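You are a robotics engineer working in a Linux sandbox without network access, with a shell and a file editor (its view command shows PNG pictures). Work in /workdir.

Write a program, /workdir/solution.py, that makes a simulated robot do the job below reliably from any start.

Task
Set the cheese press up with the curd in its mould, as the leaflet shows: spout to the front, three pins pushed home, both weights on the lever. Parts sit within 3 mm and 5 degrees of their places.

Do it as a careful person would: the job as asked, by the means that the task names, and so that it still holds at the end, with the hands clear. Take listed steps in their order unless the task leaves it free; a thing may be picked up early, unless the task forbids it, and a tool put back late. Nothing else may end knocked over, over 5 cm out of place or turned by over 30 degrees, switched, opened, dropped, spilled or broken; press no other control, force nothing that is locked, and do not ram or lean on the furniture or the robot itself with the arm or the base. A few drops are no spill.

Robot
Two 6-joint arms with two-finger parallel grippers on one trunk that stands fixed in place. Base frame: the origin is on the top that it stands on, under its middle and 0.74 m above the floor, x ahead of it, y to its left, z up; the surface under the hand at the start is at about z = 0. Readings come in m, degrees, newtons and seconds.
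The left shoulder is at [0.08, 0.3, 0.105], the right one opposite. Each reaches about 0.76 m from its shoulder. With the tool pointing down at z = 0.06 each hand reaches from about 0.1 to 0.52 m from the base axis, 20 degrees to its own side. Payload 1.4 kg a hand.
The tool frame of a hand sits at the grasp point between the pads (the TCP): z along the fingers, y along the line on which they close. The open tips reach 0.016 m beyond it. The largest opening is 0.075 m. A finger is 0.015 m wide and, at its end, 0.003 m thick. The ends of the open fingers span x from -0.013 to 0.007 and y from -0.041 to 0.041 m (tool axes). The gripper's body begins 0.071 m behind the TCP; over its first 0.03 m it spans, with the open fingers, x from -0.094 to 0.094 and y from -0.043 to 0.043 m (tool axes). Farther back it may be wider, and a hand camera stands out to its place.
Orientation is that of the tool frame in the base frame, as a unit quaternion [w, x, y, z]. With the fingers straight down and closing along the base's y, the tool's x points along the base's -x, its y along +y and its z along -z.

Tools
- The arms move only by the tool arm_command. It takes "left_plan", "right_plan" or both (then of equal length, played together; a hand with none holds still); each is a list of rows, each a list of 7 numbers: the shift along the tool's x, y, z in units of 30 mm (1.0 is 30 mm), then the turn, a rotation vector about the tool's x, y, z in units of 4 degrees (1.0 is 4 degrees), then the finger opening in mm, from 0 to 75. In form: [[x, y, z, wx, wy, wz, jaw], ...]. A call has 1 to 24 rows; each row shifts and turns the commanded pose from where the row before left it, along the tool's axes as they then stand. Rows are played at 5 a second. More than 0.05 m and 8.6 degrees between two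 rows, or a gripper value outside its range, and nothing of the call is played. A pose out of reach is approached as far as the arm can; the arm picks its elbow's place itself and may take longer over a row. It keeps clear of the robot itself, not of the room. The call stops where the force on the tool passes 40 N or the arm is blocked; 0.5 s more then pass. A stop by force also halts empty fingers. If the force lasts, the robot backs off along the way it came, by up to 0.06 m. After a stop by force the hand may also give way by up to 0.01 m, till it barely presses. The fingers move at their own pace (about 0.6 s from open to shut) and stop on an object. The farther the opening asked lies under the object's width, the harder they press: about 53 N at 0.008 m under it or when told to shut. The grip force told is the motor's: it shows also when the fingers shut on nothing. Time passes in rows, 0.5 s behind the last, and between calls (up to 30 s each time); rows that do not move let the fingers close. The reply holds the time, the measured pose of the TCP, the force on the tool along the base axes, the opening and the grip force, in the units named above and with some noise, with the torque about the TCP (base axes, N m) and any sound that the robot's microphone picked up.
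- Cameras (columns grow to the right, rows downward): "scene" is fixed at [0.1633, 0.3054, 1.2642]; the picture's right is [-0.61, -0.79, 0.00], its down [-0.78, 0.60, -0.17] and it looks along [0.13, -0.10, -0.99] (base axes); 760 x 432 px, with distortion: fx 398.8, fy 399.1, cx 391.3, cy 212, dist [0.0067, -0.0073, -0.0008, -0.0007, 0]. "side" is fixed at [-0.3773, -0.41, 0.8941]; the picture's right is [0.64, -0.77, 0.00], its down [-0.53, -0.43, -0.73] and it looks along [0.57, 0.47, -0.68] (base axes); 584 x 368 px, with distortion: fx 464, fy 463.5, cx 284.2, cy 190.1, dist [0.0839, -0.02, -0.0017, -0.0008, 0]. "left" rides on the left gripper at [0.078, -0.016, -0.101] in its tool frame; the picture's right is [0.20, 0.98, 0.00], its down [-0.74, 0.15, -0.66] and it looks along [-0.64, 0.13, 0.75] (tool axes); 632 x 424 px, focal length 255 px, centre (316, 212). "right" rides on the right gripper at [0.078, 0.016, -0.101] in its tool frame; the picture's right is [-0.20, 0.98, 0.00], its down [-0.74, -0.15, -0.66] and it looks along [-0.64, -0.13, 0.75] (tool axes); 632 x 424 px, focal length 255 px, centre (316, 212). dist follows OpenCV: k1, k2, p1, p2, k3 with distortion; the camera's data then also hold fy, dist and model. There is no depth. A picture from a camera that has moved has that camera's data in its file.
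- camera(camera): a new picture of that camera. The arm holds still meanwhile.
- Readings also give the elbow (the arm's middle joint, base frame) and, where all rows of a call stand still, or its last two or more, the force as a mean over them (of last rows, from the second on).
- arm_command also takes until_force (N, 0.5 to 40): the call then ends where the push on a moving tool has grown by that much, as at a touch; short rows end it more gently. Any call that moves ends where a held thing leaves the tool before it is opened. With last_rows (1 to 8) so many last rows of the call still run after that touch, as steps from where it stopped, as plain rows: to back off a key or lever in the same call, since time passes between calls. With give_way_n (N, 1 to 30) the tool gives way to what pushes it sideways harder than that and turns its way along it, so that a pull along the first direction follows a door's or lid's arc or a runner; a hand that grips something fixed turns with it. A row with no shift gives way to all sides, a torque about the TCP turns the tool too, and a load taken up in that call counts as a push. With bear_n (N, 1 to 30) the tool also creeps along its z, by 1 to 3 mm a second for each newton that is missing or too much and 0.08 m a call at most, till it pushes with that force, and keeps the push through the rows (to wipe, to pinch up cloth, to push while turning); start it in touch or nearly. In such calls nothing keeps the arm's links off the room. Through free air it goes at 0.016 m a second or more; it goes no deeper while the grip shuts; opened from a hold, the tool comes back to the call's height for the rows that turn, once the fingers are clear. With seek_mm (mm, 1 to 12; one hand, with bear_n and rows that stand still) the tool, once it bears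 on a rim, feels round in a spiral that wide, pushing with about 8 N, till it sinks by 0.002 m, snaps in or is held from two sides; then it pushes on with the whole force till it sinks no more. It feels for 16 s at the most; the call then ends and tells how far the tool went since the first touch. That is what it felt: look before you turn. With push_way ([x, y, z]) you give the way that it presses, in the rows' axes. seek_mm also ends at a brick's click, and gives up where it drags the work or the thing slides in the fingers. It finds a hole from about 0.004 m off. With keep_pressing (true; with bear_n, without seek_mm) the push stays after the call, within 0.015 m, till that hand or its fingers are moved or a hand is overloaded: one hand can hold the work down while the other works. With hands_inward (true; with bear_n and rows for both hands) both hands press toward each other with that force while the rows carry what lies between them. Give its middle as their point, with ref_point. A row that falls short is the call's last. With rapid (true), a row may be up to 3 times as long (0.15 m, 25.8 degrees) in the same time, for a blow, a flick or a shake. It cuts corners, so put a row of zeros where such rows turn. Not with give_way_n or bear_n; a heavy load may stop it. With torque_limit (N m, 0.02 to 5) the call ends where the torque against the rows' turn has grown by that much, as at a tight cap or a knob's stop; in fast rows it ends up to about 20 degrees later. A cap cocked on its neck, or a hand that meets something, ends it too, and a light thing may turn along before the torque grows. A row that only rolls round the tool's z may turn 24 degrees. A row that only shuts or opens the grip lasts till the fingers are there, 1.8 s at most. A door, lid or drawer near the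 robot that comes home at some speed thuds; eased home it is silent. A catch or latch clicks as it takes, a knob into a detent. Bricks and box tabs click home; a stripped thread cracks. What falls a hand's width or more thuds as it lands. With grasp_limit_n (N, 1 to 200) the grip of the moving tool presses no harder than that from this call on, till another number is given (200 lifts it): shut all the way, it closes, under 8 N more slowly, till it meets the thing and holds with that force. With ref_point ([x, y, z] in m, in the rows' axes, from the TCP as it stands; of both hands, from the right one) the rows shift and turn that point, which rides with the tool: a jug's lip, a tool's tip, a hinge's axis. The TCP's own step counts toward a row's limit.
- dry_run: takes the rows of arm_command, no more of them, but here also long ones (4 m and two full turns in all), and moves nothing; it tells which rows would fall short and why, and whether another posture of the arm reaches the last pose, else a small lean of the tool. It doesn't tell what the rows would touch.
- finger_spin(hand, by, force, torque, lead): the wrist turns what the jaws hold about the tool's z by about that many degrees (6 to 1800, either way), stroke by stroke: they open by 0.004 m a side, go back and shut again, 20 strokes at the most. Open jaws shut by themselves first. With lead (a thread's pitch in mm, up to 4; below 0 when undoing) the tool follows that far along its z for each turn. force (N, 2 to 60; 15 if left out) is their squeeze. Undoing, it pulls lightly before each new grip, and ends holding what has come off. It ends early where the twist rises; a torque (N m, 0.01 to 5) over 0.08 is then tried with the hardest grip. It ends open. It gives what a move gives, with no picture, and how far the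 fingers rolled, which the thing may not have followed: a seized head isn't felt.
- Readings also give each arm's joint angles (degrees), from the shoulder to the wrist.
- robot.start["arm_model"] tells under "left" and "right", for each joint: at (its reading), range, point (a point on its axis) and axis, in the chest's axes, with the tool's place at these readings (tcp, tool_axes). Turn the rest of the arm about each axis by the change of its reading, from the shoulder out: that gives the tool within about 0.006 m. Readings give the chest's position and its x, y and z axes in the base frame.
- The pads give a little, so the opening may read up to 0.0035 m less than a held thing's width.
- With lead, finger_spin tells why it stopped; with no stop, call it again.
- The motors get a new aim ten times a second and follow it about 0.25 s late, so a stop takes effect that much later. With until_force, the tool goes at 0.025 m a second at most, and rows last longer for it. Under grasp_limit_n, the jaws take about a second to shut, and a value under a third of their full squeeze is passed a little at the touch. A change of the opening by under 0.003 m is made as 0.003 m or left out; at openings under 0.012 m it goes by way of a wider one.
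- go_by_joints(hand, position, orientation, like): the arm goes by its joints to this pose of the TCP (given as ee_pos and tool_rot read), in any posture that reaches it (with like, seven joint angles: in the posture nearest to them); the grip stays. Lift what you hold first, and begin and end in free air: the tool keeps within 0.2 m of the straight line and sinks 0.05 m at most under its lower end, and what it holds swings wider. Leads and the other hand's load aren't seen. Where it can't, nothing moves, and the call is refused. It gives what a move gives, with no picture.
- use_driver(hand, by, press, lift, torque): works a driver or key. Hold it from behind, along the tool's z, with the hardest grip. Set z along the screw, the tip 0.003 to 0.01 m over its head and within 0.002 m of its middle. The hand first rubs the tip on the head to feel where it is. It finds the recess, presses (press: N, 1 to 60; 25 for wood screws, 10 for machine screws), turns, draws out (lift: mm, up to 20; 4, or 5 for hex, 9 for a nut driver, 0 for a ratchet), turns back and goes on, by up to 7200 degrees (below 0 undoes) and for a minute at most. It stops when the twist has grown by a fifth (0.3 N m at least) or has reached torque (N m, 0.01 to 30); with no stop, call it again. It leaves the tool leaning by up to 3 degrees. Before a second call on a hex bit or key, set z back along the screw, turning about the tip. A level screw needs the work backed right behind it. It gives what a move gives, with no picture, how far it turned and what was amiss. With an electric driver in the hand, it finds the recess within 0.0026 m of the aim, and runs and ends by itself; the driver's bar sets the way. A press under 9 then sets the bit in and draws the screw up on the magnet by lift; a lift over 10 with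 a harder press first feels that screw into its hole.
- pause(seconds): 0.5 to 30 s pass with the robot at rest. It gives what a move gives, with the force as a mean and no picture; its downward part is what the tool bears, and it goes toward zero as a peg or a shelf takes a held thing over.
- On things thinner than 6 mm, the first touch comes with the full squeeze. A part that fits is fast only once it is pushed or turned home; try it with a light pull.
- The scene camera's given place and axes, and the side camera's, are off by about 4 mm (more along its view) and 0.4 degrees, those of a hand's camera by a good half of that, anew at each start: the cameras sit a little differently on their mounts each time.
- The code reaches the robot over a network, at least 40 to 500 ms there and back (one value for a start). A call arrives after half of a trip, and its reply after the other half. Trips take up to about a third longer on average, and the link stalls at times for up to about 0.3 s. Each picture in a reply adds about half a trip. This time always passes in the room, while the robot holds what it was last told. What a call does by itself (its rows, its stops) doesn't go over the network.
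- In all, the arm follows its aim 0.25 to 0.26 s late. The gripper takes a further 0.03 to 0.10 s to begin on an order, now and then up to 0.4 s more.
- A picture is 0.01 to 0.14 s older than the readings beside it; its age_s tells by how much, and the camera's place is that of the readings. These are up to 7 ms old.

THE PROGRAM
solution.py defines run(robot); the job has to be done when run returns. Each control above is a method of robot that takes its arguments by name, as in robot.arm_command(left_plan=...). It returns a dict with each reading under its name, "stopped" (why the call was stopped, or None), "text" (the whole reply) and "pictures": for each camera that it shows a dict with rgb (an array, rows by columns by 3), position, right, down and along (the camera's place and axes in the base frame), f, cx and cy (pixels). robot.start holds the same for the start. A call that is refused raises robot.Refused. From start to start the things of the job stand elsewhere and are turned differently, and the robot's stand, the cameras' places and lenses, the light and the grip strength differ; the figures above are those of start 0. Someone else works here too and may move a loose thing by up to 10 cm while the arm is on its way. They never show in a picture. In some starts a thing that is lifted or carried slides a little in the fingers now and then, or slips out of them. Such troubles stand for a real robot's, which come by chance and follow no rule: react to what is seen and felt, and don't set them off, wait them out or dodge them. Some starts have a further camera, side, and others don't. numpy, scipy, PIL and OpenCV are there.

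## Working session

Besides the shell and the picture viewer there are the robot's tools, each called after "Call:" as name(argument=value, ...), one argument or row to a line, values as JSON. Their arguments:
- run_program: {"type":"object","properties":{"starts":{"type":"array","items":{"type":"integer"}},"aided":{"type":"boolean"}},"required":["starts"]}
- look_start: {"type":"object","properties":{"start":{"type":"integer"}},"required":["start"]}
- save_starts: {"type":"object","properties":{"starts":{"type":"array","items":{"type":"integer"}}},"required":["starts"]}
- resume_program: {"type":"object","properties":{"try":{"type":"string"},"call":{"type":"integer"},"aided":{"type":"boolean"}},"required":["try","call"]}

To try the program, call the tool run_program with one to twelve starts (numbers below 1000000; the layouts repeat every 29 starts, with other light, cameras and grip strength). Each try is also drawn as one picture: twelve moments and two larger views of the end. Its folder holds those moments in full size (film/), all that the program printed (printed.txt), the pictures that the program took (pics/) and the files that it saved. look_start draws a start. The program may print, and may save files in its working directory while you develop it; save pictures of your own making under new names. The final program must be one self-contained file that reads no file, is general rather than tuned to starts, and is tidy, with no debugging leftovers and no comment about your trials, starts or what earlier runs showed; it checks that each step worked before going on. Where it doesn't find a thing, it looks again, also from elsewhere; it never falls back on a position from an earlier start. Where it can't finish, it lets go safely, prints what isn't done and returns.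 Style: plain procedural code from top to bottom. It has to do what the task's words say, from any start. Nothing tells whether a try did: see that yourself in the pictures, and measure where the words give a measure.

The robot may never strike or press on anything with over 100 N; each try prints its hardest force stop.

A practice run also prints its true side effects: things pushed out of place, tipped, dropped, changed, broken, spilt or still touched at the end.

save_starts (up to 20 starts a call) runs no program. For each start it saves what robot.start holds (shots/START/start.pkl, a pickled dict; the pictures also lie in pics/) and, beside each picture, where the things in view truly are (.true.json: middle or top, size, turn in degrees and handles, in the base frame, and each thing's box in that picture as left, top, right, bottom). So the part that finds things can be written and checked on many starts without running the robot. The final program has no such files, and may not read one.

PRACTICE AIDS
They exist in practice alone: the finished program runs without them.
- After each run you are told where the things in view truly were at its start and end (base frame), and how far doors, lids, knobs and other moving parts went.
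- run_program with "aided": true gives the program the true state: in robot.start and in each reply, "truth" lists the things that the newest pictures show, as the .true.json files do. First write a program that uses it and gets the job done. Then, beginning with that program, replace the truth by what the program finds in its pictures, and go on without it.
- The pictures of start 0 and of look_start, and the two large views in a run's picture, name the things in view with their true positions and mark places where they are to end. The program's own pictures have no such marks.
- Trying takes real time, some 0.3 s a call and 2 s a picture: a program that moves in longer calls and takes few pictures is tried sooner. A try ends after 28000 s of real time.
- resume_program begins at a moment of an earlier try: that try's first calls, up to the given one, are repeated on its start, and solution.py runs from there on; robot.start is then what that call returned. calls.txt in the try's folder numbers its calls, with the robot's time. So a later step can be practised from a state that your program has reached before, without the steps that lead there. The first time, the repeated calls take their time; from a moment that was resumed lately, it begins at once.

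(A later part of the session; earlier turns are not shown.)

```bash
cd /workdir && cat s/a_geom.py s/b_shape.py s/c_parts.py
```

```text
"""Sets up the cheese press: tray, mould, curd, follower, beam, two pins, plunger, lever, third pin, two weights.

Things are found by fitting their outlines to the pictures. The arms' readings are calibrated against the press,
which stands fixed, and every part is measured again in the hand before it goes into its place.
Lengths are in metres and poses are 4 x 4 matrices, unless a name or a note says otherwise.
"""
import cv2
import numpy as np
from scipy.spatial import ConvexHull
from scipy.spatial.transform import Rotation

# ---------------------------------------------------------------- poses

MM = 0.001
UP = np.array([0.0, 0.0, 1.0])


def unit(v):
    v = np.asarray(v, float)
    return v / np.maximum(np.linalg.norm(v, axis=-1, keepdims=True), 1e-12)


def pose(p=(0, 0, 0), R=None):
    p = np.asarray(p, float)
    T = np.zeros(p.shape[:-1] + (4, 4)) + np.eye(4)
    T[..., :3, 3] = p
    if R is not None:
        T[..., :3, :3] = R
    return T


def at(x, y, z):
    """A shift given in millimetres."""
    return pose(np.array([x, y, z]) * MM)


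def hinge(axis, degrees, p=(0, 0, 0)):
    a = np.radians(degrees)
    i, j = (axis + 1) % 3, (axis + 2) % 3
    T = np.zeros(np.shape(a) + (4, 4)) + pose(p)
    T[..., i, i] = T[..., j, j] = np.cos(a)
    T[..., j, i] = np.sin(a)
    T[..., i, j] = -np.sin(a)
    return T


def rx(degrees):
    return hinge(0, degrees)


def ry(degrees):
    return hinge(1, degrees)


def rz(degrees):
    return hinge(2, degrees)


def inv(T):
    return np.linalg.inv(T)


def place(T, X):
    """Points X carried by the pose, or by each of the poses, T."""
    X = np.asarray(X, float)
    return X @ np.swapaxes(T[..., :3, :3], -1, -2) + (T[..., None, :3, 3] if X.ndim > 1 else T[..., :3, 3])


def rotvec(T):
    return Rotation.from_matrix(T[..., :3, :3]).as_rotvec()


def nudged(T, twist, about=None):
    """T shifted by twist[:3] and turned by twist[3:] about a point, by default its own origin."""
    about = T[:3, 3] if about is None else about
    Q = Rotation.from_rotvec(twist[3:]).as_matrix()
    return pose(about + twist[:3] + Q @ (T[:3, 3] - about), Q @ T[:3, :3])


def offset(A, B):
    """The twist that takes B to A."""
    return np.r_[A[:3, 3] - B[:3, 3], rotvec(A @ inv(B))]


def apart(A, B):
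    """Distance and angle (degrees) between two poses."""
    d = offset(A, B)
    return np.linalg.norm(d[:3]), np.degrees(np.linalg.norm(d[3:]))


def loose(mm, degrees):
    """One-sigma twists of a pose that is uncertain in all ways."""
    return np.diag(np.r_[np.broadcast_to(mm, 3) * MM, np.radians(np.broadcast_to(degrees, 3))])


# ---------------------------------------------------------------- shapes (sizes in millimetres)
# A shape holds edge points for the cameras, convex solids that hide what is behind them,
# and blocks (upright boxes with rounded corners) that the arms keep clear of.

ANY, WOOD, RED, GREEN, BLACK, PALE, METAL = range(7)
OUTLINE, CREASE, NOOK, FLANK = range(4)


def shape(edges=(), solids=(), blocks=()):
    return {'edges': np.vstack([np.zeros((0, 15))] + list(edges)), 'solids': list(solids), 'blocks': list(blocks)}


def join(*shapes):
    return shape([s['edges'] for s in shapes], [b for s in shapes for b in s['solids']], [b for s in shapes for b in s['blocks']])


def shifted(form, T):
    E = form['edges'].copy()
    E[:, 0:3] = place(T, E[:, 0:3])
    for k in (3, 6, 9):
        E[:, k:k + 3] = E[:, k:k + 3] @ T[:3, :3].T
    return shape([E], [b @ inv(T) for b in form['solids']], [(T @ B, half, r) for B, half, r in form['blocks']])


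def squashed(form, axis, ratio):
    """An upright round shape that is squeezed along an axis and bulges across it."""
    across = np.cross(UP, axis)
    S = np.eye(3) + (ratio - 1) * (np.outer(axis, axis) - 0.65 * np.outer(across, across))
    E = form['edges'].copy()
    E[:, 0:3] = E[:, 0:3] @ S
    E[:, 12] *= np.where(E[:, 13] == FLANK, ratio, 1)
    return shape([E], [b @ pose(R=inv(S)) for b in form['solids']], form['blocks'])


def edge_points(P, along, face1, face2, radius, sort, stuff):
    """Rows of point, direction, the two faces' normals, rounding, sort of edge and material."""
    E = np.zeros((len(P), 15))
    E[:, 0:3], E[:, 3:6], E[:, 6:9], E[:, 9:12] = P * MM, along, face1, face2
    E[:, 12], E[:, 13], E[:, 14] = radius * MM, sort, stuff
    if sort != FLANK:
        E[:, 0:3] -= radius * MM * (E[:, 6:9] + E[:, 9:12]) / (1 + np.sum(E[:, 6:9] * E[:, 9:12], 1))[:, None]
    return E


def spaced(length, step, least=2):
    n = int(np.clip(round(length / step), least, 40))
    return (np.arange(n) + 1.0) / (n + 1)


def line(a, b, face1, face2, stuff, sort=CREASE, radius=0.0):
    a, b = np.array(a, float), np.array(b, float)
    return shape([edge_points(a + spaced(np.linalg.norm(b - a), 4)[:, None] * (b - a), unit(b - a), face1, face2, radius, sort, stuff)])


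def solid(corners):
    return np.unique(ConvexHull(np.array(corners) * MM).equations.round(7), axis=0)


def block(x0, x1, y0, y1, z0, z1, radius=0.0):
    low, high = np.array([x0, y0, z0]), np.array([x1, y1, z1])
    return shape(blocks=[(at(*(low + high) / 2), np.abs(high - low) / 2 * MM, radius * MM)])


def hull(corners, stuff, sort=OUTLINE, radius=0.0):
    corners = np.array(corners, float)
    H = ConvexHull(corners)
    lines = []
    for i, (triangle, neighbours) in enumerate(zip(H.simplices, H.neighbors)):
        for k, j in enumerate(neighbours):
            if j > i and H.equations[i, :3] @ H.equations[j, :3] < 0.99999:
                lines.append(line(*corners[np.delete(triangle, k)], H.equations[i, :3], H.equations[j, :3], stuff, sort, radius))
    return join(*lines, shape(solids=[solid(corners)]))


def slab(x0, x1, y0, y1, z):
    return [(x, y, z) for x in (x0, x1) for y in (y0, y1)]


def box(x0, x1, y0, y1, z0, z1, stuff, sort=OUTLINE, radius=0.0):
    return join(hull(slab(x0, x1, y0, y1, z0) + slab(x0, x1, y0, y1, z1), stuff, sort, radius), block(x0, x1, y0, y1, z0, z1))


def circle(n):
    a = (np.arange(n) + 0.5) * 2 * np.pi / n
    return np.c_[np.cos(a), np.sin(a), 0 * a]


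def rim(r, z, up, out, stuff, sort=CREASE, radius=0.0, flare=0.0):
    """A round edge between a level face (looking up or down) and a wall (looking out or in)."""
    e = circle(int(np.clip(2.4 * r, 12, 72)))
    return shape([edge_points(e * r + z * UP, np.cross(UP, e), up * UP, unit(out * e - flare * UP), radius, sort, stuff)])


def drum(r, z0, z1, stuff, sort=CREASE, radius=0.0, r0=None):
    r0 = r if r0 is None else r0
    s, flare = spaced(z1 - z0 - 2 * radius, 3), (r - r0) / (z1 - z0)
    axis = np.outer(z0 + radius + s * (z1 - z0 - 2 * radius), UP)
    flanks = [edge_points(axis, way * UP, 0, 0, r0 + s * (r - r0), FLANK, stuff) for way in (1, -1)]
    body = solid(np.vstack([circle(16) * r0 + z0 * UP, circle(16) * r + z1 * UP]))
    return join(rim(r, z1, 1, 1, stuff, sort, radius, flare), rim(r0, z0, -1, 1, stuff, OUTLINE, radius, flare),
                shape(flanks, [body]), block(-r, r, -r, r, z0, z1, r))


def tube(inner, outer, z0, z1, stuff, sort=CREASE, radius=0.0):
    half = 0.2 * outer + 0.6
    stave = solid(slab(inner, outer - 0.3, -half, half, z0) + slab(inner, outer - 0.3, -half, half, z1))
    wall = dict(drum(outer, z0, z1, stuff, sort, radius), solids=[stave @ rz(turn) for turn in np.arange(16) * 22.5])
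    return join(wall, rim(inner, z1, 1, -1, stuff, CREASE, radius))


def cross_hole(half_width, y, z, r):
    return join(*[shifted(rim(r, half_width, 1, -1, WOOD), at(0, y, z) @ ry(turn)) for turn in (90, -90)])


# ---------------------------------------------------------------- the things of the job (sizes in millimetres)

POST_Y, BASE_TOP, SHOULDER, LOW_HOLE, HIGH_HOLE = 100.2, 22.0, 140.0, 152.3, 205.6
PIVOT_Y, PIVOT_Z, PEG_Y, PEG_SEAT = 113.6, 12.2, -121.9, 14.2
DOWN = pose(R=np.diag([-1.0, 1.0, -1.0]))


def press_shape():
    S = [box(-67, 67, -139.6, 139.6, 0, BASE_TOP, WOOD, radius=2), cross_hole(12.5, POST_Y, HIGH_HOLE, 4.1)]
    for s in (1, -1):
        S += [box(-22.6, 22.6, s * POST_Y - 17.7, s * POST_Y + 17.7, 17, SHOULDER, WOOD, radius=1.5), cross_hole(12.5, s * POST_Y, LOW_HOLE, 4.1),
              hull(slab(7.6 * s, 12.5 * s, 88.4, 112, 138) + slab(7.6 * s, 12.5 * s, 88.4, 112, 222.3) + slab(7.6 * s, 10.7 * s, 90.2, 110.2, 225), WOOD)]
        for u in (1, -1):
            S += [shifted(drum(3.9, 20, 30.5, WOOD), at(42.9 * u, 42.9 * s, 0)), shifted(rim(3.5, 22.8, 1, 1, ANY), at(54.1 * u, 127.3 * s, 0))]
    return join(*S, hull(slab(-12.5, 12.5, -112, -88.4, 138) + slab(-12.5, 12.5, -112, -88.4, 170.5) + slab(-10.7, 10.7, -110.2, -90.2, 173.2), WOOD),
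                shape(solids=[solid(slab(-12.5, 12.5, 87, 113.4, 138) + slab(-12.5, 12.5, 87, 113.4, 191))]),
                block(-12.5, 12.5, -112, -88.4, 138, 173.2), block(-12.5, 12.5, 88.4, 112, 138, 225))


def tray_shape():
    spout = join(drum(6.8, 58, 82, METAL, OUTLINE, 1), rim(5.8, 82, 1, -1, BLACK))
    inside = [rim(r, z, 1, out, METAL, NOOK) for r, z, out in ((52.9, 4.5, -1), (34, 4.5, -1), (34, 8.6, -1), (36.1, 8.6, 1))]
    return join(tube(52.9, 56, 3.9, 18, METAL), *inside, shifted(spout, at(0, 0, 10) @ ry(-90)), dict(drum(56, 0, 3.9, METAL), edges=np.zeros((0, 15))), block(-56, 56, -56, 56, 0, 18, 56))


def beam_shape():
    S = [box(-23, 23, -130, 130, 0, 24, WOOD, CREASE)]
    for z, up in ((24, 1), (0, -1)):
        S.append(rim(8.1, z, up, -1, WOOD))
        side = line((12.7, -12.7, z), (12.7, 12.7, z), up * UP, (-1, 0, 0), WOOD)
        S += [shifted(side, at(0, y, 0) @ rz(turn)) for y in (POST_Y, -POST_Y) for turn in (0, 90, 180, 270)]
    return join(*S, cross_hole(23, POST_Y, 12, 5.2), cross_hole(23, -POST_Y, 12, 5.2))


def lever_shape():
    body = hull([(x, y, z) for x in (-7.1, 7.1) for y, z in ((136, 0), (136, 25), (36, 25), (-136, 9), (-136, 0))], WOOD, CREASE)
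    peg = join(drum(3.3, 13, 55, ANY, OUTLINE), drum(12, 11, PEG_SEAT, ANY, OUTLINE))
    return join(body, cross_hole(7.1, PIVOT_Y, PIVOT_Z, 4.1), shifted(peg, at(0, PEG_Y, 0)),
                block(-7.1, 7.1, -10, 136, 0, 25), block(-7.1, 7.1, -70, -10, 0, 21), block(-7.1, 7.1, -136, -70, 0, 15))


def pinches(spots, z, width, leans, frame=np.eye(4), floor=3.0, cost=0.0, best_lean=20):
    """Grips at these spots along the frame's x: closing along its y, leaning about that, with the tips above the floor.
    Each is the tool's pose, the width between the pads and a cost."""
    out = []
    for x in spots:
        for lean in leans:
            c, s = np.cos(np.radians(lean)), np.sin(np.radians(lean))
            height = max(z, floor + 5 * c + max(7 * s, -6 * s))
            out.append((frame @ at(x, 0, height) @ ry(-lean) @ DOWN @ at(0, 0, -11), width, cost + (x / 130) ** 2 + ((lean - best_lean) / 110) ** 2))
    return out


def flat_pinches(spots, thickness):
    """Grips on a long part's top and bottom faces, with the tool level. They can be taken only in the air."""
    return [grip for y in spots for side in (90, -90) for roll in (90, -90)
            for grip in pinches([0], -2, thickness, range(-45, 46, 15), at(0, y, thickness / 2) @ rz(side) @ rx(roll), -99, (y / 200) ** 2, 0)]


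def filling(form):
    """Balls (x, y, z, radius) that fill a shape's blocks."""
    balls = []
    for B, half, corner in form['blocks']:
        r = min(half.min(), 12 * MM)
        steps = [np.linspace(r - h, h - r, int(np.ceil((h - r) / max(r, 7 * MM) * 1.1)) + 1) for h in half]
        P = np.stack(np.meshgrid(*steps), -1).reshape(-1, 3)
        if corner:
            P[:, :2] *= np.minimum(1, (corner - r) / np.maximum(np.linalg.norm(P[:, :2], axis=1), 1e-9))[:, None]
        balls.append(np.c_[place(B, P), np.full(len(P), 1.15 * r)])
    return np.vstack(balls)


def kind(form, turns=(0,), grips=(), squeeze=200, rest=np.eye(4)):
    """A sort of thing: its shape, the turns that leave it the same, its grips and how hard it may be squeezed (N)."""
    poses, widths, costs = (np.array([grip[k] for grip in grips], float) for k in range(3))
    return {'shape': form, 'balls': filling(form), 'turns': rz(np.array(turns, float)), 'rest': rest,
            'grips': poses, 'widths': widths, 'costs': costs, 'squeeze': squeeze}


def catalogue():
    round_, leans = range(0, 360, 15), range(-40, 51, 5)
    by_rim = [grip for a in range(0, 360, 15) if abs(a - 90) > 35 for turn in (0, 180)
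              for grip in pinches([0], 0, 3, range(-10, 41, 10), rz(a) @ at(0, 54.4, 0) @ rz(turn), 6.5)]
    by_head = [grip for turn in (0, 180) for grip in pinches([0], 0, 16, leans, at(-25, 0, 0) @ rz(turn), -5.5)]
    beam_grips = pinches(range(-90, 91, 15), 10, 46, leans, rz(90), 4) + flat_pinches((-50, -25, 25, 50), 24)
    lever_grips = [grip for turn in (90, -90) for grip in pinches(range(-75, 76, 15), 11, 14.2, leans, rz(turn), 3)] + flat_pinches((50, 62), 25)
    pin = join(box(-39, -11.5, -8, 8, -8, 8, RED, radius=2), shifted(drum(4, -13, 39, WOOD, OUTLINE, 1), ry(90)))
    return {
        'press': kind(press_shape()),
        'tray': kind(tray_shape(), grips=by_rim),
        'mould': kind(tube(29.5, 33, 0, 78, PALE, OUTLINE, 1.1), round_, pinches([0], 52, 66, range(-10, 46, 5)), 20),
        'curd': kind(drum(28.9, 0, 58, PALE, OUTLINE, 3.8), round_, pinches([0], 43, 58, range(0, 41, 5)), 5.2),
        'follower': kind(join(drum(29.1, 0, 9.8, GREEN, CREASE, 0.6), drum(13.9, 9, 34, GREEN, OUTLINE, 1.5)), round_, pinches([0], 24, 28, range(-10, 46, 5))),
        'beam': kind(beam_shape(), (0, 180), beam_grips),
        'pin': kind(pin, grips=by_head, rest=at(0, 0, 8)),
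        'plunger': kind(join(drum(20, 60.3, 74, WOOD), drum(7.6, 0, 62, WOOD, OUTLINE)), round_, pinches([0], 63, 40, range(-10, 56, 5), floor=56)),
        'lever': kind(lever_shape(), grips=lever_grips),
        'weight': kind(join(drum(26, 0, 17, BLACK, OUTLINE), rim(4.7, 17, 1, -1, BLACK)), round_, pinches([0], 0, 52, range(-10, 51, 5), floor=2.5)),
        'plunger stand': kind(box(-28, 28, -28, 28, 0, 26, WOOD), (0, 90, 180, 270)),
        'curd stand': kind(drum(40, 0, 6, PALE, OUTLINE), round_),
    }


def leaflet_step(name, sort, seat, entries, way=UP, onto=None, stop=0.0, push=0.0):
    """A part goes to its seat on the press, or on the part of an earlier step. It comes from the given way and meets
    openings at the entries (mm before the seat). It is let go at the stop, after a push of so many millimetres."""
    return {'name': name, 'kind': sort, 'seat': seat, 'entries': entries, 'way': np.array(way, float), 'onto': onto, 'stop': stop, 'push': push}


KINDS = catalogue()
FRONT = (-1, 0, 0)
LEAFLET = [
    leaflet_step('tray', 'tray', at(0, 0, BASE_TOP), (9,)),
    leaflet_step('mould', 'mould', at(0, 0, 4), (4.6,), onto='tray'),
    leaflet_step('curd', 'curd', at(0, 0, 0), (78,), onto='mould', stop=46),
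    leaflet_step('follower', 'follower', at(0, 0, 58), (20,), onto='mould', stop=2),
    leaflet_step('beam', 'beam', at(0, 0, SHOULDER), (85, 33)),
    leaflet_step('left pin', 'pin', at(-11.5, POST_Y, LOW_HOLE), (50.5, 40), FRONT, push=6),
    leaflet_step('right pin', 'pin', at(-11.5, -POST_Y, LOW_HOLE), (50.5, 40), FRONT, push=6),
    leaflet_step('plunger', 'plunger', at(0, 0, 118), (49,)),
    leaflet_step('lever', 'lever', at(0, POST_Y - PIVOT_Y, HIGH_HOLE - PIVOT_Z), (34,), (0, -1, 0)),
    leaflet_step('lever pin', 'pin', at(-1, POST_Y, HIGH_HOLE), (50.5, 45), FRONT, push=6),
    leaflet_step('first weight', 'weight', at(0, PEG_Y, PEG_SEAT), (41,), onto='lever', stop=3),
    leaflet_step('second weight', 'weight', at(0, PEG_Y, PEG_SEAT + 17), (24,), onto='lever', stop=3),
]
```

```bash
cd /workdir && cat s/d_vision.py s/e_arm.py
```

```text
# ---------------------------------------------------------------- fitting shapes to pictures

def make_view(picture):
    U, _, V = np.linalg.svd(np.array([picture['right'], picture['down'], picture['along']], float).T)
    smooth = cv2.GaussianBlur(picture['rgb'].astype(np.float32) / 255, (0, 0), 0.6)
    return {'T': pose(picture['position'], U @ V), 'f': np.array([picture['f'], picture.get('fy', picture['f'])]),
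            'c': np.array([picture['cx'], picture['cy']]) - 0.5, 'dist': np.array(picture.get('dist', np.zeros(5))),
            'lab': cv2.cvtColor(smooth, cv2.COLOR_RGB2Lab), 'fingers': []}


def pixels(view, Y):
    """Where points, given in the camera's own frame, show in its picture."""
    z = np.maximum(Y[..., 2], 1e-3)
    x, y = Y[..., 0] / z, Y[..., 1] / z
    if view['dist'].any():
        k1, k2, p1, p2, k3 = view['dist']
        r = np.minimum(x * x + y * y, 2.0)
        d = 1 + r * (k1 + r * (k2 + r * k3))
        x, y = x * d + 2 * p1 * x * y + p2 * (r + 2 * x * x), y * d + p1 * (r + 2 * y * y) + 2 * p2 * x * y
    return np.stack([x, y], -1) * view['f'] + view['c']


def hidden(eye, X, solids):
    out, D = np.zeros(len(X), bool), X - eye
    for planes in solids:
        b = D @ planes[:, :3].T
        b[np.abs(b) < 1e-9] = 1e-9
        t = -(planes[:, :3] @ eye + planes[:, 3] + 0.6 * MM) / b
        out |= np.where(b < 0, t, 0).max(1).clip(0) < np.where(b > 0, t, 1).min(1).clip(None, 1)
    return out


def contour(E, eye):
    """The edge points as the eye sees them, their outward normals, and which are outline and which a crease."""
    along, ray = E[:, 3:6], E[:, 0:3] - eye
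    across = ray - along * np.sum(ray * along, -1, keepdims=True)
    distance = np.linalg.norm(across, axis=-1, keepdims=True)
    u, mean = across / distance, E[:, 6:9] + E[:, 9:12]
    out = np.cross(along, u)
    out *= np.where(np.sum(out * mean, -1, keepdims=True) < 0, -1, 1)
    k = np.minimum(E[:, 12:13] / distance, 0.9)
    out = out * np.sqrt(1 - k * k) - u * k
    face1, face2 = np.sum(E[:, 6:9] * u, -1), np.sum(E[:, 9:12] * u, -1)
    outline = (E[:, 13] == FLANK) | ((E[:, 13] != NOOK) & (face1 * face2 < 0))
    crease = np.isin(E[:, 13], (CREASE, NOOK)) & (face1 < -0.15) & (face2 < -0.15)
    return E[:, 0:3] + E[:, 12:13] * np.where(crease[..., None], unit(mean), out), out, outline, crease


def soft(x):
    return np.clip(0.5 + x, 0, 1)


def likeness(lab, stuff):
    """How well colours suit materials, from 0 to 1. Hues are taken relative to lightness, so that shade changes little."""
    L = lab[..., 0]
    red, yellow = lab[..., 1] / (L + 16), lab[..., 2] / (L + 16)
    return np.select([stuff == WOOD, stuff == RED, stuff == GREEN, stuff == BLACK, stuff == PALE],
                     [(soft((yellow - 0.06) / 0.07) + soft((yellow + 0.14) / 0.1)) / 2 * soft((1.3 * np.abs(yellow) + 0.1 - red) / 0.12),
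                      soft((red - 0.25) / 0.15) * soft((red - 0.9 * yellow) / 0.12),
                      soft((-red - 0.15) / 0.1), soft((32 - L) / 10) * soft((lab[..., 2] + 14) / 6) * soft((8 - lab[..., 2]) / 6),
                      soft((L - 30) / 15) * soft((yellow + 0.27) / 0.08)], 1.0)


def probe(view, camera, form, blockers, reach):
    """Colour profiles across each visible edge point of the shape, reach steps to either side.
    A step is a pixel, or more where the edge is very near the camera."""
    E, eye, back = form['edges'], camera[:3, 3], inv(camera)
    X, out, outline, crease = contour(E, eye)
    Y = place(back, X)
    uv, size = pixels(view, Y), view['lab'].shape[1::-1]
    seen = np.flatnonzero((outline | crease) & (Y[:, 2] > 0.015 + 0.001 * reach) & (uv > 4).all(1) & (uv < np.subtract(size, 5)).all(1))
    lift = outline * (0.4 * MM + 0.42 * E[:, 12] * (E[:, 13] != FLANK))
    seen = seen[~hidden(eye, X[seen] + out[seen] * lift[seen, None], form['solids'])]
    seen = seen[np.unique(uv[seen] // 2 @ (1, 1000), return_index=True)[1]]
    seen = seen[~hidden(eye, X[seen], blockers)]
    if len(seen) < 3:
        return None
    X, uv, stuff, stride = X[seen], uv[seen], E[seen, 14:15], np.maximum(0.1 / Y[seen, 2:], 1)
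    slopes = np.stack([pixels(view, Y[seen] + 1e-5 * back[:3, k]) - uv for k in range(3)], -1) / 1e-5
    along = unit(np.einsum('nij,nj->ni', slopes, E[seen, 3:6]))
    normal = np.c_[-along[:, 1], along[:, 0]]
    normal *= np.where(np.einsum('ni,nij,nj->n', normal, slopes, out[seen]) < 0, -1, 1)[:, None]
    d = np.arange(-2 * reach - 5, 2 * reach + 6) * 0.5
    grids = [(uv[:, None] + stride[:, None] * (d[:, None] * normal[:, None] + s * along[:, None])).astype(np.float32) for s in (-1, 0, 1)]
    profile = sum(cv2.remap(view['lab'], g, None, cv2.INTER_CUBIC, borderMode=cv2.BORDER_REPLICATE) for g in grids) / 3
    step = np.linalg.norm((profile[:, 7:-3] - profile[:, 3:-7]) * (0.7, 1, 1), axis=2)
    like = np.maximum(likeness(profile[:, 1:-9], stuff), likeness(profile[:, 9:-1], stuff) * ~outline[seen, None])
    return {'X': X, 'uv': uv, 'slope': np.einsum('ni,nij->nj', normal / stride, slopes), 'step': step, 'like': like, 'd': d[5:-5]}


def nearest_edges(found, expected, width):
    """For each profile, the place and the strength of the best edge near the expected place."""
    g = found['step']
    mid = g[:, 1:-1]
    where = found['d'][1:-1] + 0.25 * (g[:, :-2] - g[:, 2:]) / np.minimum(g[:, :-2] - 2 * mid + g[:, 2:], -1e-6)
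    power = mid / (mid + 10) * found['like'][:, 1:-1] * ((mid >= g[:, :-2]) & (mid > g[:, 2:]) & (mid > 3))
    best = np.arange(len(g)), np.argmax(power / (1 + ((where - expected[:, None]) / width) ** 2), 1)
    return where[best], power[best]


def rough_step(found, J):
    """The step that brings most edge points onto edges, by a random search that narrows down."""
    rng = np.random.default_rng(0)
    pick = rng.permutation(len(J))[:260]
    J, g, like = J[pick], found['step'][pick], found['like'][pick]
    n, k = g.shape[1], J.shape[1]
    power = np.zeros(g.shape, np.float32)
    power[:, 1:-1] = (np.maximum(g - 2, 0) / (g + 8) * like)[:, 1:-1] * ((g[:, 1:-1] >= g[:, :-2]) & (g[:, 1:-1] > g[:, 2:]))
    root = np.linalg.cholesky(inv(J.T @ J / len(J) + np.eye(k)))
    width = max(1.5, np.sqrt(np.mean(np.sum(J * J, 1))) / 4)
    tried = np.vstack([np.zeros(k), rng.normal(size=(1500, k))])
    while True:
        S = power.copy()
        for s in range(1, min(int(3 * width), n - 1) + 1):
            fade = np.float32(np.exp(-0.28 * (s / width) ** 2))
            S[:, s:] = np.maximum(S[:, s:], power[:, :-s] * fade)
            S[:, :-s] = np.maximum(S[:, :-s], power[:, s:] * fade)
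        S[:, 0] = S[:, -1] = 0
        cells = np.clip(np.rint(2 * tried @ J.T).astype(int) + n // 2, 0, n - 1) + np.arange(len(J)) * n
        best = tried[np.argsort(0.004 * np.sum(tried ** 2, 1) - S.ravel()[cells].mean(1))[:30]]
        if width <= 1:
            return best[0]
        tried = np.vstack([best, best[rng.integers(0, 30, 600)] + rng.normal(size=(600, k)) @ root.T * width * 0.45])
        width *= 0.75


def align(views, form, blockers, about, basis, reaches):
    """The rigid move of a shape that fits it to the pictures. The basis holds its one-sigma twists about a point."""
    k = basis.shape[1]
    z = np.zeros(k)
    for reach in reaches:
        move = nudged(np.eye(4), basis @ z, about)
        back = inv(move)
        probes = [probe(view, back @ view['T'], form, [planes @ move for planes in blockers + view['fingers']], reach) for view in views]
        probes = [p for p in probes if p]
        if not probes:
            return {'move': np.eye(4), 'share': 0.0, 'count': 0, 'visible': 0, 'info': np.eye(k)}
        found = dict({key: np.concatenate([p[key] for p in probes]) for key in ('X', 'slope', 'step', 'like')}, d=probes[0]['d'])
        J = np.c_[found['slope'] @ back[:3, :3], np.cross(found['X'] - about, found['slope']) @ back[:3, :3]] @ basis
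        step = rough_step(found, J) if reach > 6 else np.zeros(k)
        for width in (2.0, 1.2, 0.8, 0.8) if reach > 3 else (1.0, 0.7, 0.6, 0.6):
            where, power = nearest_edges(found, J @ step, 1.5 * width)
            miss = where - J @ step
            weight = 2 * power / (1 + (miss / width) ** 2) ** 2
            info = (J.T * weight) @ J + np.eye(k)
            step = step + np.linalg.solve(info, J.T @ (weight * miss) - z - step)
        z = z + step
    good = (np.abs(miss) < 1) & (power > 0.15)
    return {'move': nudged(np.eye(4), basis @ z, about), 'share': good.mean(), 'count': good.sum(), 'visible': len(good), 'info': info}


def finger_shape(gap):
    """The two fingers at this opening (mm) and the gripper's body, in the tool frame."""
    tip = [(6.1, 0, 14.3), (6.1, 2.55, 14.3), (-5.8, 0, 14.8), (-5.8, 2.55, 14.8)]
    knee = [(7, 0, -13), (7, 6.65, -13), (-26.6, 0, -13), (-26.6, 3, -13)]
    root = [(7, 2.4, -45.8), (7, 20.3, -45.8), (-56.8, 2.4, -45.8), (-56.8, 12, -45.8)]
    foot = [(7, 3, -68), (7, 25, -68), (7, 25, -54), (-90, 3, -68), (-90, 18, -68)]
    parts = [shape(solids=[solid(slab(-94, 6, -45, 45, -66) + slab(-94, 6, -45, 45, -200))])]
    for s in (1, -1):
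        for k, corners in enumerate((tip + knee, knee + root, root + foot)):
            part = hull((np.array(corners) + (0, gap / 2, 0)) * (1, s, 1), BLACK)
            upright = np.abs(part['edges'][:, 5]) > 0.5
            parts.append(dict(part, edges=part['edges'][(k < 2) & (upright | (part['edges'][:, 2] > 0.01))]))
    return join(*parts)


# ---------------------------------------------------------------- the arms' kinematics and their errors
# An arm's calibration: six joint offsets (degrees), the shift (mm) and tilt (degrees) of its stand,
# four joints' sag under gravity (degrees per N m), and the shift and turn of its camera on the gripper.

SIDE = {'left': 1, 'right': -1}
LOWEST = np.array([-148.0, -88, 2, -88, 2, -118])
HIGHEST = np.array([173.0, 118, 175, 88, 178, 118])
CAL_MEAN = np.r_[np.zeros(10), -0.8, 0.07, 0.08, 0.25, 0.3, np.zeros(6)]
CAL_SIGMA = np.r_[1, 1, 1.5, 3.5, 1.5, 3, 12, 6, 5, 0.5, 0.5, 0.05, 0.1, 0.15, 0.3, 0.6, 0.6, 0.6, 0.25, 0.25, 0.25]
MASSES = ((1, 1.5, (0, 0, 0.13, 1)), (2, 1.0, (0.12, 0, 0.05, 1)), (3, 0.45, (0.03, 0, -0.05, 1)), (4, 0.4, (0, 0, -0.02, 1)), (5, 0.8, (0, 0, -0.08, 1)))


def link_frames(hand, q):
    """The frames of the six links and of the tool, as the readings tell them."""
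    s = SIDE[hand]
    F = [hinge(2, -s * q[..., 0], (0.06, 0.3 * s, 0.105))]
    for T in (hinge(1, q[..., 1], (0.02, 0, 0)), hinge(1, q[..., 2] - 90, (0, 0, 0.264)), hinge(1, q[..., 3] - 90, (0.245, 0, 0.06)),
              hinge(0, s * (q[..., 4] - 90), (0, 0, -0.074)), hinge(2, s * q[..., 5]), pose((-0.044, 0, -0.1662)) @ DOWN):
        F.append(F[-1] @ T)
    return F


def solve_joints(hand, T):
    s, x, z = SIDE[hand], T[..., :3, 0], T[..., :3, 2]
    wrist = T[..., :3, 3] - 0.044 * x - 0.1662 * z - (0.06, 0.3 * s, 0.105)
    bearing = np.arctan2(wrist[..., 1], wrist[..., 0])
    c, n = np.cos(bearing), np.sin(bearing)
    pitch = np.arctan2(z[..., 0] * c + z[..., 1] * n, -z[..., 2])
    r = np.hypot(wrist[..., 0], wrist[..., 1]) - 0.02 - 0.074 * np.sin(pitch)
    h = wrist[..., 2] + 0.074 * np.cos(pitch)
    upper, fore = 0.264, np.hypot(0.245, 0.06)
    k = (r * r + h * h - upper ** 2 - fore ** 2) / (2 * upper * fore)
    bend = np.arccos(np.where(np.abs(k) < 0.995, k, np.nan))
    shoulder = np.arctan2(r, h) - np.arctan2(fore * np.sin(bend), upper + fore * k)
    elbow = bend + np.arctan2(0.06, 0.245)
    back = -np.stack([c * np.cos(pitch), n * np.cos(pitch), np.sin(pitch)], -1)
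    roll = np.arctan2(np.sum(np.cross(back, x) * z, -1), np.sum(back * x, -1))
    swing = np.arcsin(np.clip(z[..., 1] * c - z[..., 0] * n, -1, 1))
    return np.degrees(np.stack([-s * bearing, shoulder, elbow, np.pi - pitch - shoulder - elbow, np.pi / 2 + s * swing, -s * roll], -1))


def joint_room(q):
    """Degrees left to the nearest joint limit, the elbow's full stretch and the wrist's gimbal lock included."""
    room = np.minimum(q - LOWEST, HIGHEST - q)
    room[..., 2] = np.minimum(room[..., 2], (q[..., 2] - 28) / 2)
    room[..., 4] -= 20
    return np.nan_to_num(room.min(-1), nan=-99.0)


def joint_errors(hand, q, cal):
    F, out = link_frames(hand, q), np.zeros(q.shape) + cal[:6]
    for j in range(1, 5):
        axis = F[j][..., :3, 1] if j < 4 else SIDE[hand] * F[j][..., :3, 0]
        moment = sum(9.81 * mass * ((F[k] @ np.array(middle))[..., :3] - F[j][..., :3, 3]) for k, mass, middle in MASSES if k >= j)
        out[..., j] += cal[10 + j] * (moment[..., 0] * axis[..., 1] - moment[..., 1] * axis[..., 0])
    return out


def stand(cal):
    return at(*cal[6:9]) @ rx(cal[9]) @ ry(cal[10])


def true_frames(arm, q, cal=None):
    cal = arm['cal'] if cal is None else cal
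    B = stand(cal)
    return [B @ F for F in link_frames(arm['hand'], q + joint_errors(arm['hand'], q, cal))]


def joints_for(arm, T):
    """The joint readings at which the tool truly stands at T."""
    q = solve_joints(arm['hand'], inv(stand(arm['cal'])) @ T)
    return q - joint_errors(arm['hand'], q - arm['cal'][:6], arm['cal'])


def mount(arm, cal=None):
    cal = arm['cal'] if cal is None else cal
    return nudged(arm['mount'], np.r_[cal[15:18] * MM, np.radians(cal[18:21])], np.zeros(3))


def tool(arm):
    return true_frames(arm, arm['q'])[6]


def twists(A, B, about):
    D = A @ inv(B)
    return np.concatenate([(D[..., :3, :3] @ about[..., None])[..., 0] + D[..., :3, 3] - about, rotvec(D)], -1)


def camera_slopes(arm, q, about):
    """The hand camera's poses, and how they move with each figure of the calibration."""
    now = true_frames(arm, q)[6] @ mount(arm)
    tried = arm['cal'] + 0.01 * np.eye(len(CAL_MEAN))
    return now, np.stack([twists(true_frames(arm, q, cal)[6] @ mount(arm, cal), now, about) / 0.01 for cal in tried], -1)


def recalibrate(arm):
    """Fits the calibration to the arm's sights of the press. The newest counts most, as the arm works near it."""
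    q, seen, about, info = (np.array(column) for column in zip(*arm['sights']))
    floor = np.repeat(loose(0.7, 0.15)[None] ** 2, len(q), 0)
    floor[-1] = loose(0.1, 0.03) ** 2
    weight = inv(inv(info + 1e-3 * np.eye(6)) + floor)
    for turn in range(3):
        now, J = camera_slopes(arm, q, about)
        miss = twists(seen, now, about)
        trust = 1 / (1 + turn * np.einsum('ni,nij,nj->n', miss, weight, miss) / 60)
        trust[-1] = 1
        JW = np.einsum('nik,nij,n->nkj', J, weight, trust)
        H = np.einsum('nkj,njl->kl', JW, J) + np.diag(CAL_SIGMA ** -2.0)
        arm['cal'] = arm['cal'] + np.linalg.solve(H, np.einsum('nkj,nj->k', JW, miss) + (CAL_MEAN - arm['cal']) / CAL_SIGMA ** 2)
    arm['spread'] = inv(H)
```

```bash
cd /workdir && cat s/f_plan.py s/g_move.py
```

```text
# ---------------------------------------------------------------- keeping clear of things

FINGER_BALLS = MM * np.array([(x, r + splay, z, r) for z, r, splay, far, n in (
    (14.5, 1.5, 0, -6, 3), (8, 2, 0, -11, 3), (1, 2.4, 0, -16, 3), (-7, 2.9, 0, -22, 4), (-16, 3.7, 0, -30, 4), (-26, 5.8, 0, -40, 4),
    (-38, 8, 1, -52, 4), (-50, 10, 2, -66, 4), (-62, 11, 2, -90, 5)) for x in np.linspace(7 - r, far + r, n)])
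PLATE_BALLS = MM * np.array([(x, y, -81, 11) for x in np.linspace(-84, -4, 5) for y in (-33, -11, 11, 33) if abs(y) > 20 or x in (-84, -4)])
LINK_BALLS = ((1, (0, 0, 0.12), (0, 0, 0.264), 3, 0.05), (2, (0.04, 0, 0.05), (0.245, 0, 0.06), 6, 0.037), (3, (0.065, 0, -0.07), (0.065, 0, -0.07), 1, 0.04),
              (6, (-0.044, 0, -0.11), (-0.044, 0, -0.2), 4, 0.034))
FINGERS, LINKS, FAR = 2 * len(FINGER_BALLS), sum(n for *_, n, _ in LINK_BALLS), 0.04


def arm_balls(arm, q, jaw, load=None):
    """Centres and radii of balls that cover the arm, fingers first, for each set of joint readings."""
    F, s = true_frames(arm, q), SIDE[arm['hand']]
    gap = np.zeros(q.shape[:-1] + (1, 3))
    gap[..., 0, 1] = jaw * MM / 2
    finger = FINGER_BALLS[:, :3] + gap
    camera = MM * np.array([(86, -16 * s, -110, 19)] + [(x, -0.2 * x * s, -112, 8) for x in (0, 16, 32, 48, 62)])
    rigid = np.vstack([PLATE_BALLS, camera] + ([] if load is None else [load]))
    P = [place(F[6], finger), place(F[6], finger * (1, -1, 1)), place(F[6], rigid[:, :3])]
    P += [place(F[k], np.linspace(a, b, n)) for k, a, b, n, _ in LINK_BALLS]
    return np.concatenate(P, -2), np.concatenate([FINGER_BALLS[:, 3]] * 2 + [rigid[:, 3]] + [[r] * n for *_, n, r in LINK_BALLS])


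def distances(P, r, blocks):
    """How far each ball is from the nearest block, up to FAR."""
    flat = P.reshape(-1, 3)
    radii = np.broadcast_to(r, P.shape[:-1]).ravel()
    reach = radii + FAR
    out = np.full(len(flat), FAR)
    for B, half, corner in blocks:
        extent = np.abs(B[:3, :3]) @ half
        near = np.flatnonzero(np.abs(flat[:, 1] - B[1, 3]) < extent[1] + reach)
        near = near[(np.abs(flat[near] - B[:3, 3]) < extent + reach[near, None]).all(1)]
        Q = np.abs((flat[near] - B[:3, 3]) @ B[:3, :3]) - half + (corner, corner, 0)
        side = np.hypot(np.maximum(Q[:, 0], 0), np.maximum(Q[:, 1], 0)) + np.minimum(Q[:, :2].max(1), 0) - corner
        d = np.hypot(np.maximum(side, 0), np.maximum(Q[:, 2], 0)) + np.minimum(np.maximum(side, Q[:, 2]), 0)
        out[near] = np.minimum(out[near], d - radii[near])
    return out.reshape(P.shape[:-1])


def ball_gaps(arm, q, jaw, blocks, load=None):
    """How far each ball of the arm is from the blocks, the table and its own shoulder. The fingertips are given some grace."""
    P, r = arm_balls(arm, q, jaw, load)
    y = 300 * SIDE[arm['hand']]
    d = np.minimum(distances(P, r, blocks), P[..., 2] - r)
    d[..., :-LINKS] = np.minimum(d[..., :-LINKS], distances(P[..., :-LINKS, :], r[:-LINKS], block(0, 120, y - 60, y + 60, 0, 165, 60)['blocks']))
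    return d + np.maximum(9 * MM - 1.4 * r, 0) * (np.arange(len(r)) < FINGERS)


def clearance(arm, q, jaw, blocks, load=None):
    return ball_gaps(arm, q, jaw, blocks, load).min(-1)


def obstacles(job, without=()):
    blocks = list(job['fixtures'])
    for thing in job['things']:
        if thing['T'] is not None and thing['state'] != 'held' and not any(thing is other for other in without):
            blocks += [(thing['T'] @ B, half, r) for B, half, r in KINDS[thing['kind']]['shape']['blocks']]
    return blocks


def ease(arm, T, jaw, blocks):
    """How easily the arm takes paths of tool poses: 1 is ample, below 0 is not at all."""
    q = joints_for(arm, T)
    reach = np.minimum(joint_room(q).min(-1) / 10, 1)
    room, able = np.zeros(reach.shape), reach > 0
    if able.any():
        room[able] = np.minimum((clearance(arm, q[able], np.broadcast_to(jaw, able.shape)[able][:, None], blocks).min(-1) - 3 * MM) / (12 * MM), 1)
    twist = np.nan_to_num(((q[..., 0, 4] - 90) / 250) ** 2 + (q[..., 0, 5] / 400) ** 2)
    return np.where(able & (room > 0), 0.6 * np.minimum(reach, room) + 0.2 * (reach + room) * (1 - twist), -1)


def other(job, arm):
    return job['arms']['right' if arm['hand'] == 'left' else 'left']


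def arm_blocks(arm):
    """Blocks that cover an arm and what it holds."""
    P, r = arm_balls(arm, arm['q'], arm['gap'])
    n = len(FINGER_BALLS)
    spots = [(P[i], r[i] + 15 * MM) for i in np.r_[1, 14, 22, 26, 30, 33, n + np.array([1, 14, 22, 26, 30, 33]), len(r) - 20, len(r) - 17, len(r) - 14:len(r)]]
    blocks = [(pose(p), np.full(3, radius), radius) for p, radius in spots]
    if arm['holds']:
        blocks += [(tool(arm) @ arm['grip'] @ B, half, corner) for B, half, corner in KINDS[arm['holds']['kind']]['shape']['blocks']]
    return blocks


def carried(arm):
    """Balls of the held thing in the tool frame."""
    if not arm['holds']:
        return None
    balls = KINDS[arm['holds']['kind']]['balls']
    return np.c_[place(arm['grip'], balls[:, :3]), balls[:, 3]]


def gentle(arm):
    """Whether the arm holds something soft, and so only lightly."""
    return bool(arm['holds']) and KINDS[arm['holds']['kind']]['squeeze'] < 10


def surroundings(job, arm):
    """The arm's opening, what it has to keep clear of, and its load."""
    return arm['gap'] if arm['holds'] else max(arm['gap'], arm['jaw']), obstacles(job) + arm_blocks(other(job, arm)), carried(arm)


def way_check(job, arm, ends, margin):
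    """A function that tells what share of a straight move of the joints is free. Only what is tight at an end may be tight near it."""
    around = surroundings(job, arm)
    at_ends = ball_gaps(arm, ends, *around)
    axis, least = (arm['grip'][:3, 2], np.cos(np.radians(18))) if gentle(arm) else (-UP, np.cos(np.radians(65)))
    least = min(least, (true_frames(arm, ends)[6][:, 2, :3] @ axis).min() - 0.05)

    def free(a, b):
        q = np.linspace(a, b, int(np.abs((b - a) * (1, 1, 1, 0.6, 0.6, 0.6)).max() / 1.5) + 2)
        away = np.abs((q[:, None] - ends) * (1, 1, 1, 0.6, 0.6, 0.3)).max(2)[..., None]
        needed = np.minimum((np.minimum(at_ends, 0.6 * margin) - 2 * MM + 0.04 * margin * away).min(1), margin)
        good = (ball_gaps(arm, q, *around) >= needed).all(1) & (true_frames(arm, q)[6][:, 2, :3] @ axis >= least)
        return 1.0 if good.all() else max(np.argmin(good) - 2, 0) / len(q)
    return free


def waypoints(arm, ends, rng):
    """Random joint readings between the ends, first near the straight way and then ever farther from it."""
    A, B = true_frames(arm, ends)[6]
    for i in range(250):
        s, spread = np.clip(rng.uniform(-0.3, 1.3), 0, 1), rng.uniform(0.1, 1) * min(0.4 + i / 30, 1)
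        q = joints_for(arm, nudged(nudged(A, s * offset(B, A)), spread * (rng.normal(size=6) * (0.09, 0.09, 0.04, 0.1, 0.1, 0.5) + (0, 0, 0.04, 0, 0, 0))))
        if i % 3 == 2 or joint_room(q[None])[0] < 2:
            q = ends[0] + s * (ends[1] - ends[0]) + 45 * spread * (rng.normal(size=6) * 0.7 - (0, 0.5, 0.2, 0, 0, 0))
        yield np.clip(q, LOWEST + (2, 2, 32, 2, 22, 2), HIGHEST - 2)


def search_way(arm, ends, free, rng):
    """Grows a tree of free moves from either end until the two meet, then cuts the corners."""
    trees = [[[ends[0]]], [[ends[1]]]]
    for i, aim in enumerate(waypoints(arm, ends, rng)):
        grown = []
        for tree in trees[::1 if i % 2 else -1]:
            branch = min(tree, key=lambda b: np.abs(b[-1] - aim).sum())
            share = free(branch[-1], aim)
            if share > 0:
                aim = branch[-1] + share * (aim - branch[-1])
                tree.append(branch + [aim])
                grown.append(share)
        if len(grown) == 2 and grown[1] == 1:
            break
    else:
        return None
    path = trees[0][-1] + trees[1][-1][-2::-1]
    for _ in range(25):
        i, j = np.sort(rng.integers(0, len(path) - 1, 2))
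        a, b = (path[k] + rng.uniform() * (path[k + 1] - path[k]) for k in (i, j))
        if i < j and free(a, b) == 1:
            path = path[:i + 1] + [a, b] + path[j + 1:]


def route(job, arm, goal, margin):
    """Joint readings that lead to the goal with this margin, or None. A load takes the shortest and lowest of several ways."""
    ends, rng = np.array([arm['q'], goal]), np.random.default_rng(1)
    free = way_check(job, arm, ends, margin)
    if free(*ends) == 1:
        return ends
    paths = [search_way(arm, ends, free, rng)]
    if paths[0] is None or not arm['holds']:
        return paths[0]
    paths += [search_way(arm, ends, free, rng) for _ in range(4)]
    tools = [(link_frames(arm['hand'], path)[6][:, :3, 3], path) for path in paths if path is not None]
    return min(tools, key=lambda t: np.linalg.norm(np.diff(t[0], axis=0), axis=1).sum() + 2 * t[0][:, 2].max())[1]


# ---------------------------------------------------------------- moving

class Setback(Exception):
    """A step did not go as meant; the message says how."""


def read_pose(reply, hand):
    w, x, y, z = reply[hand + '_tool_rot']
    return pose(reply[hand + '_ee_pos'], Rotation.from_quat([x, y, z, w]).as_matrix())


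def note(job, reply):
    for hand, arm in job['arms'].items():
        arm['q'] = solve_joints(hand, read_pose(reply, hand))
        arm['gap'] = reply[hand + '_finger_gap'] / MM
        arm['force'] = np.array(reply[hand + '_contact_force'])
    return reply


def new_arm(start, hand):
    given = inv(read_pose(start, hand)) @ make_view(start['pictures'][hand])['T']
    return {'hand': hand, 'given mount': given, 'mount': given, 'cal': CAL_MEAN.copy(), 'spread': np.diag(CAL_SIGMA ** 2), 'sights': [],
            'aim': solve_joints(hand, read_pose(start, hand)), 'jaw': 75.0, 'holds': None, 'grip': None}


def play(job, arm, aims, **options):
    """Moves the motors' aim through these joint angles, one to a row."""
    hand = arm['hand']
    for i in range(0, len(aims), 24):
        T = link_frames(hand, np.vstack([arm['aim'], aims[i:i + 24]]))[6]
        steps = inv(T[:-1]) @ T[1:]
        rows = np.c_[steps[:, :3, 3] / 0.03, np.degrees(rotvec(steps)) / 4, np.full(len(steps), arm['jaw'])]
        reply = note(job, job['robot'].arm_command(**{hand + '_plan': rows.tolist()}, **options))
        arm['aim'] = arm['q'] if reply['stopped'] else aims[i:i + 24][-1]
        if reply['stopped']:
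            break
    return reply


def paced(hand, path, step):
    """Rows along a path of joint angles, each moving the tool by about one step at most, gently at both ends."""
    q = np.vstack([np.linspace(a, b, 20, endpoint=False) for a, b in zip(path, path[1:])] + [path[-1]])
    T = link_frames(hand, q)[6]
    steps = inv(T[:-1]) @ T[1:]
    effort = np.maximum(np.linalg.norm(steps[:, :3, 3], axis=1), np.linalg.norm(rotvec(steps), axis=1) * 0.3)
    s = np.r_[0, np.cumsum(effort + 1e-9)]
    pace = np.r_[0.4, np.ones(int(s[-1] / step)), 0.5, 0.2]
    marks = np.cumsum(pace) / pace.sum() * s[-1]
    return np.stack([np.interp(marks, s, q[:, j]) for j in range(6)], -1)


def travel(job, arm, goal):
    """Goes to these joint readings by a free way. Tight stretches are taken slowly and in pieces, each from the readings."""
    for margin in (28 * MM, 20 * MM, 13 * MM):
        path = route(job, arm, goal, margin)
        if path is not None:
            break
    else:
        raise Setback('no free way for the %s arm' % arm['hand'])
    rows = paced(arm['hand'], path, 0.012)
    tight = clearance(arm, rows, *surroundings(job, arm)) < 21 * MM
    log('travel', arm['hand'], margin * 1e3, len(path), len(rows), tight.sum())
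    while len(rows):
        n = 4 if tight[:3].any() else np.argmax(np.r_[tight, True, True][1:]) + 1
        n = len(rows) if len(rows) < n + 3 else n
        arm['aim'] = arm['q']
        reply = play(job, arm, paced(arm['hand'], np.vstack([arm['q'], rows[:n]]), 0.014 if tight[:3].any() or gentle(arm) else 0.03))
        if reply['stopped']:
            raise Setback('the %s arm was stopped: %s' % (arm['hand'], reply['stopped']))
        rows, tight = rows[n:], tight[n:]


def line_to(arm, T):
    now = tool(arm)
    q = joints_for(arm, np.array([nudged(now, offset(T, now) * s) for s in np.linspace(0, 1, 7)]))
    if joint_room(q).min() < -1.5:
        raise Setback('out of the %s arm\'s reach' % arm['hand'])
    return q


def glide(job, arm, T, step=0.015, **options):
    """Moves the tool straight to T."""
    q = line_to(arm, T)
    return play(job, arm, paced(arm['hand'], q + arm['aim'] - q[0], step), **options)


def set_jaw(job, arm, mm, **options):
    arm['jaw'] = float(np.clip(mm, 0, 75))
    return play(job, arm, np.array([arm['aim']] * 2), **options)


# ---------------------------------------------------------------- looking with the hand cameras

def placed(arm, view):
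    T = tool(arm)
    view.update(T=T @ mount(arm), fingers=[planes @ inv(T) for planes in finger_shape(arm['gap'])['solids']])
    return view


def hand_view(job, arm):
    view = make_view(job['robot'].camera(camera=arm['hand'])['pictures'][arm['hand']])
    arm['q'] = solve_joints(arm['hand'], view['T'] @ inv(arm['given mount']))
    return placed(arm, view)


def seat_camera(arm, view):
    """Corrects the camera's place on the gripper by where the fingers show."""
    view = dict(view, T=arm['given mount'], fingers=[])
    fit = align([view], finger_shape(arm['gap']), [], view['T'][:3, 3], loose(2.2, 0.22), (16, 7, 4, 3))
    if fit['share'] > 0.8:
        arm['mount'] = inv(fit['move']) @ arm['given mount']
    return fit['share'] > 0.8


def pose_of(job, thing):
    return next((tool(arm) @ arm['grip'] for arm in job['arms'].values() if arm['holds'] is thing), thing['T'])


def shape_of(job, thing):
    form = KINDS[thing['kind']]['shape']
    for arm in job['arms'].values():
        if arm['holds'] is thing and thing['kind'] == 'curd':
            form = squashed(form, arm['grip'][1, :3], min((arm['gap'] + 2) / arm['width'], 1))
    return shifted(form, pose_of(job, thing))


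def solids(job, without):
    return [planes for thing in job['things'] if thing is not without and thing['T'] is not None for planes in shape_of(job, thing)['solids']]


def sight(job, arm, view, least=0.6):
    """Calibrates the arm by how the press shows in its picture."""
    about, press = tool(arm)[:3, 3], job['press']
    _, J = camera_slopes(arm, arm['q'], about)
    basis = np.linalg.cholesky(J @ arm['spread'] @ J.T + loose(0.8, 0.2) ** 2)
    doubt = 255 * (np.linalg.norm(basis[3:]) + np.linalg.norm(basis[:3]) / 0.2)
    reaches = (50, 20, 8, 4, 3) if doubt > 10 else (16, 7, 4, 3) if doubt > 4.5 else (7, 4, 3)
    fit = align([view], shape_of(job, press), solids(job, press), about, basis, reaches)
    if fit['share'] < 0.75:
        wider = align([view], shape_of(job, press), solids(job, press), about, 2.5 * basis, (reaches[0] + 12,) + reaches)
        fit, basis = (wider, 2.5 * basis) if wider['share'] > fit['share'] + 0.08 else (fit, basis)
    log('sight', arm['hand'], fit['share'], fit['count'], doubt, offset(fit['move'] @ pose(about), pose(about)) * SHOW)
    if fit['share'] < least or fit['count'] < 40:
        return False
    arm['sights'].append((arm['q'], inv(fit['move']) @ view['T'], about, inv(basis).T @ (fit['info'] - np.eye(6)) @ inv(basis) / 3))
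    recalibrate(arm)
    placed(arm, view)
    return True


def viewpoints(job, arm, spots, nearest, farthest):
    """Joint readings, well above the table, from which the hand's camera has most of these spots in view."""
    bearing, slant, roll, pan, tilt, distance = np.random.default_rng(0).uniform((0, 95, -70, -18, -32, nearest), (360, 165, 70, 18, -8, farthest), (30000, 6)).T
    camera = pose(spots.mean(0)) @ rz(bearing) @ rx(slant) @ pose(np.outer(distance, -UP)) @ rz(roll) @ ry(pan) @ rx(tilt)
    q = joints_for(arm, camera @ inv(mount(arm)))
    Y = np.einsum('nmi,nij->nmj', spots - camera[:, None, :3, 3], camera[:, :3, :3])
    shown = (np.abs(Y[..., 0]) < 1.15 * Y[..., 2]) & (Y[..., 1] > -0.8 * Y[..., 2]) & (Y[..., 1] < 0.2 * Y[..., 2])
    q = q[(joint_room(q) > 5) & (shown.mean(1) > 0.6)][:400]
    above = block(-2000, 2000, -2000, 2000, 0, 70)['blocks']
    return q[clearance(arm, q, 75, obstacles(job) + arm_blocks(other(job, arm)) + above) > 35 * MM]


def calibrate(job, arm):
    """Sights the press from several sides, each time from where the arm is least sure of itself."""
    press = job['press']['T']
    spots = place(press, MM * np.array([(x, y, 20) for x in (-67, 67) for y in (-120, 0, 120)] + [(0, y, z) for y in (POST_Y, -POST_Y) for z in (80, 150)]))
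    q, sights = viewpoints(job, arm, spots, 0.17, 0.33), 0
    for _ in range(min(len(q), 12)):
        J = camera_slopes(arm, q, np.tile(place(press, (0, 0, 0.1)), (len(q), 1)))[1] / np.diag(loose(0.7, 0.15))[:, None]
        gain = np.linalg.slogdet(np.eye(6) + J @ arm['spread'] @ np.swapaxes(J, 1, 2))[1]
        best = np.argmax(gain * (sights > 0) - np.abs(q - arm['q']).max(1) / 150)
        travel(job, arm, q[best])
        q = np.delete(q, best, 0)
        view = hand_view(job, arm)
        if arm['mount'] is arm['given mount'] and seat_camera(arm, view):
            placed(arm, view)
        sights += sight(job, arm, view, 0.75)
        if sights == 7:
            break
    if sights < 3:
        raise Setback('the %s hand does not make out the press' % arm['hand'])


def home_in(job, arm, T, within=0.5 * MM, tries=5):
    """Glides to T and corrects what the joints' friction leaves."""
    for _ in range(tries):
        reply = glide(job, arm, T)
        distance, angle = apart(tool(arm), T)
        if reply['stopped'] or (distance < within and angle < within * 600):
            break
    return reply


def measure(job, thing, views, basis, reaches, about=None):
    """Fits a thing's pose to the views; gives the fit and that pose."""
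    T = pose_of(job, thing)
    fit = align(views, shape_of(job, thing), solids(job, thing), T[:3, 3] if about is None else about, basis, reaches)
    return fit, fit['move'] @ T
```

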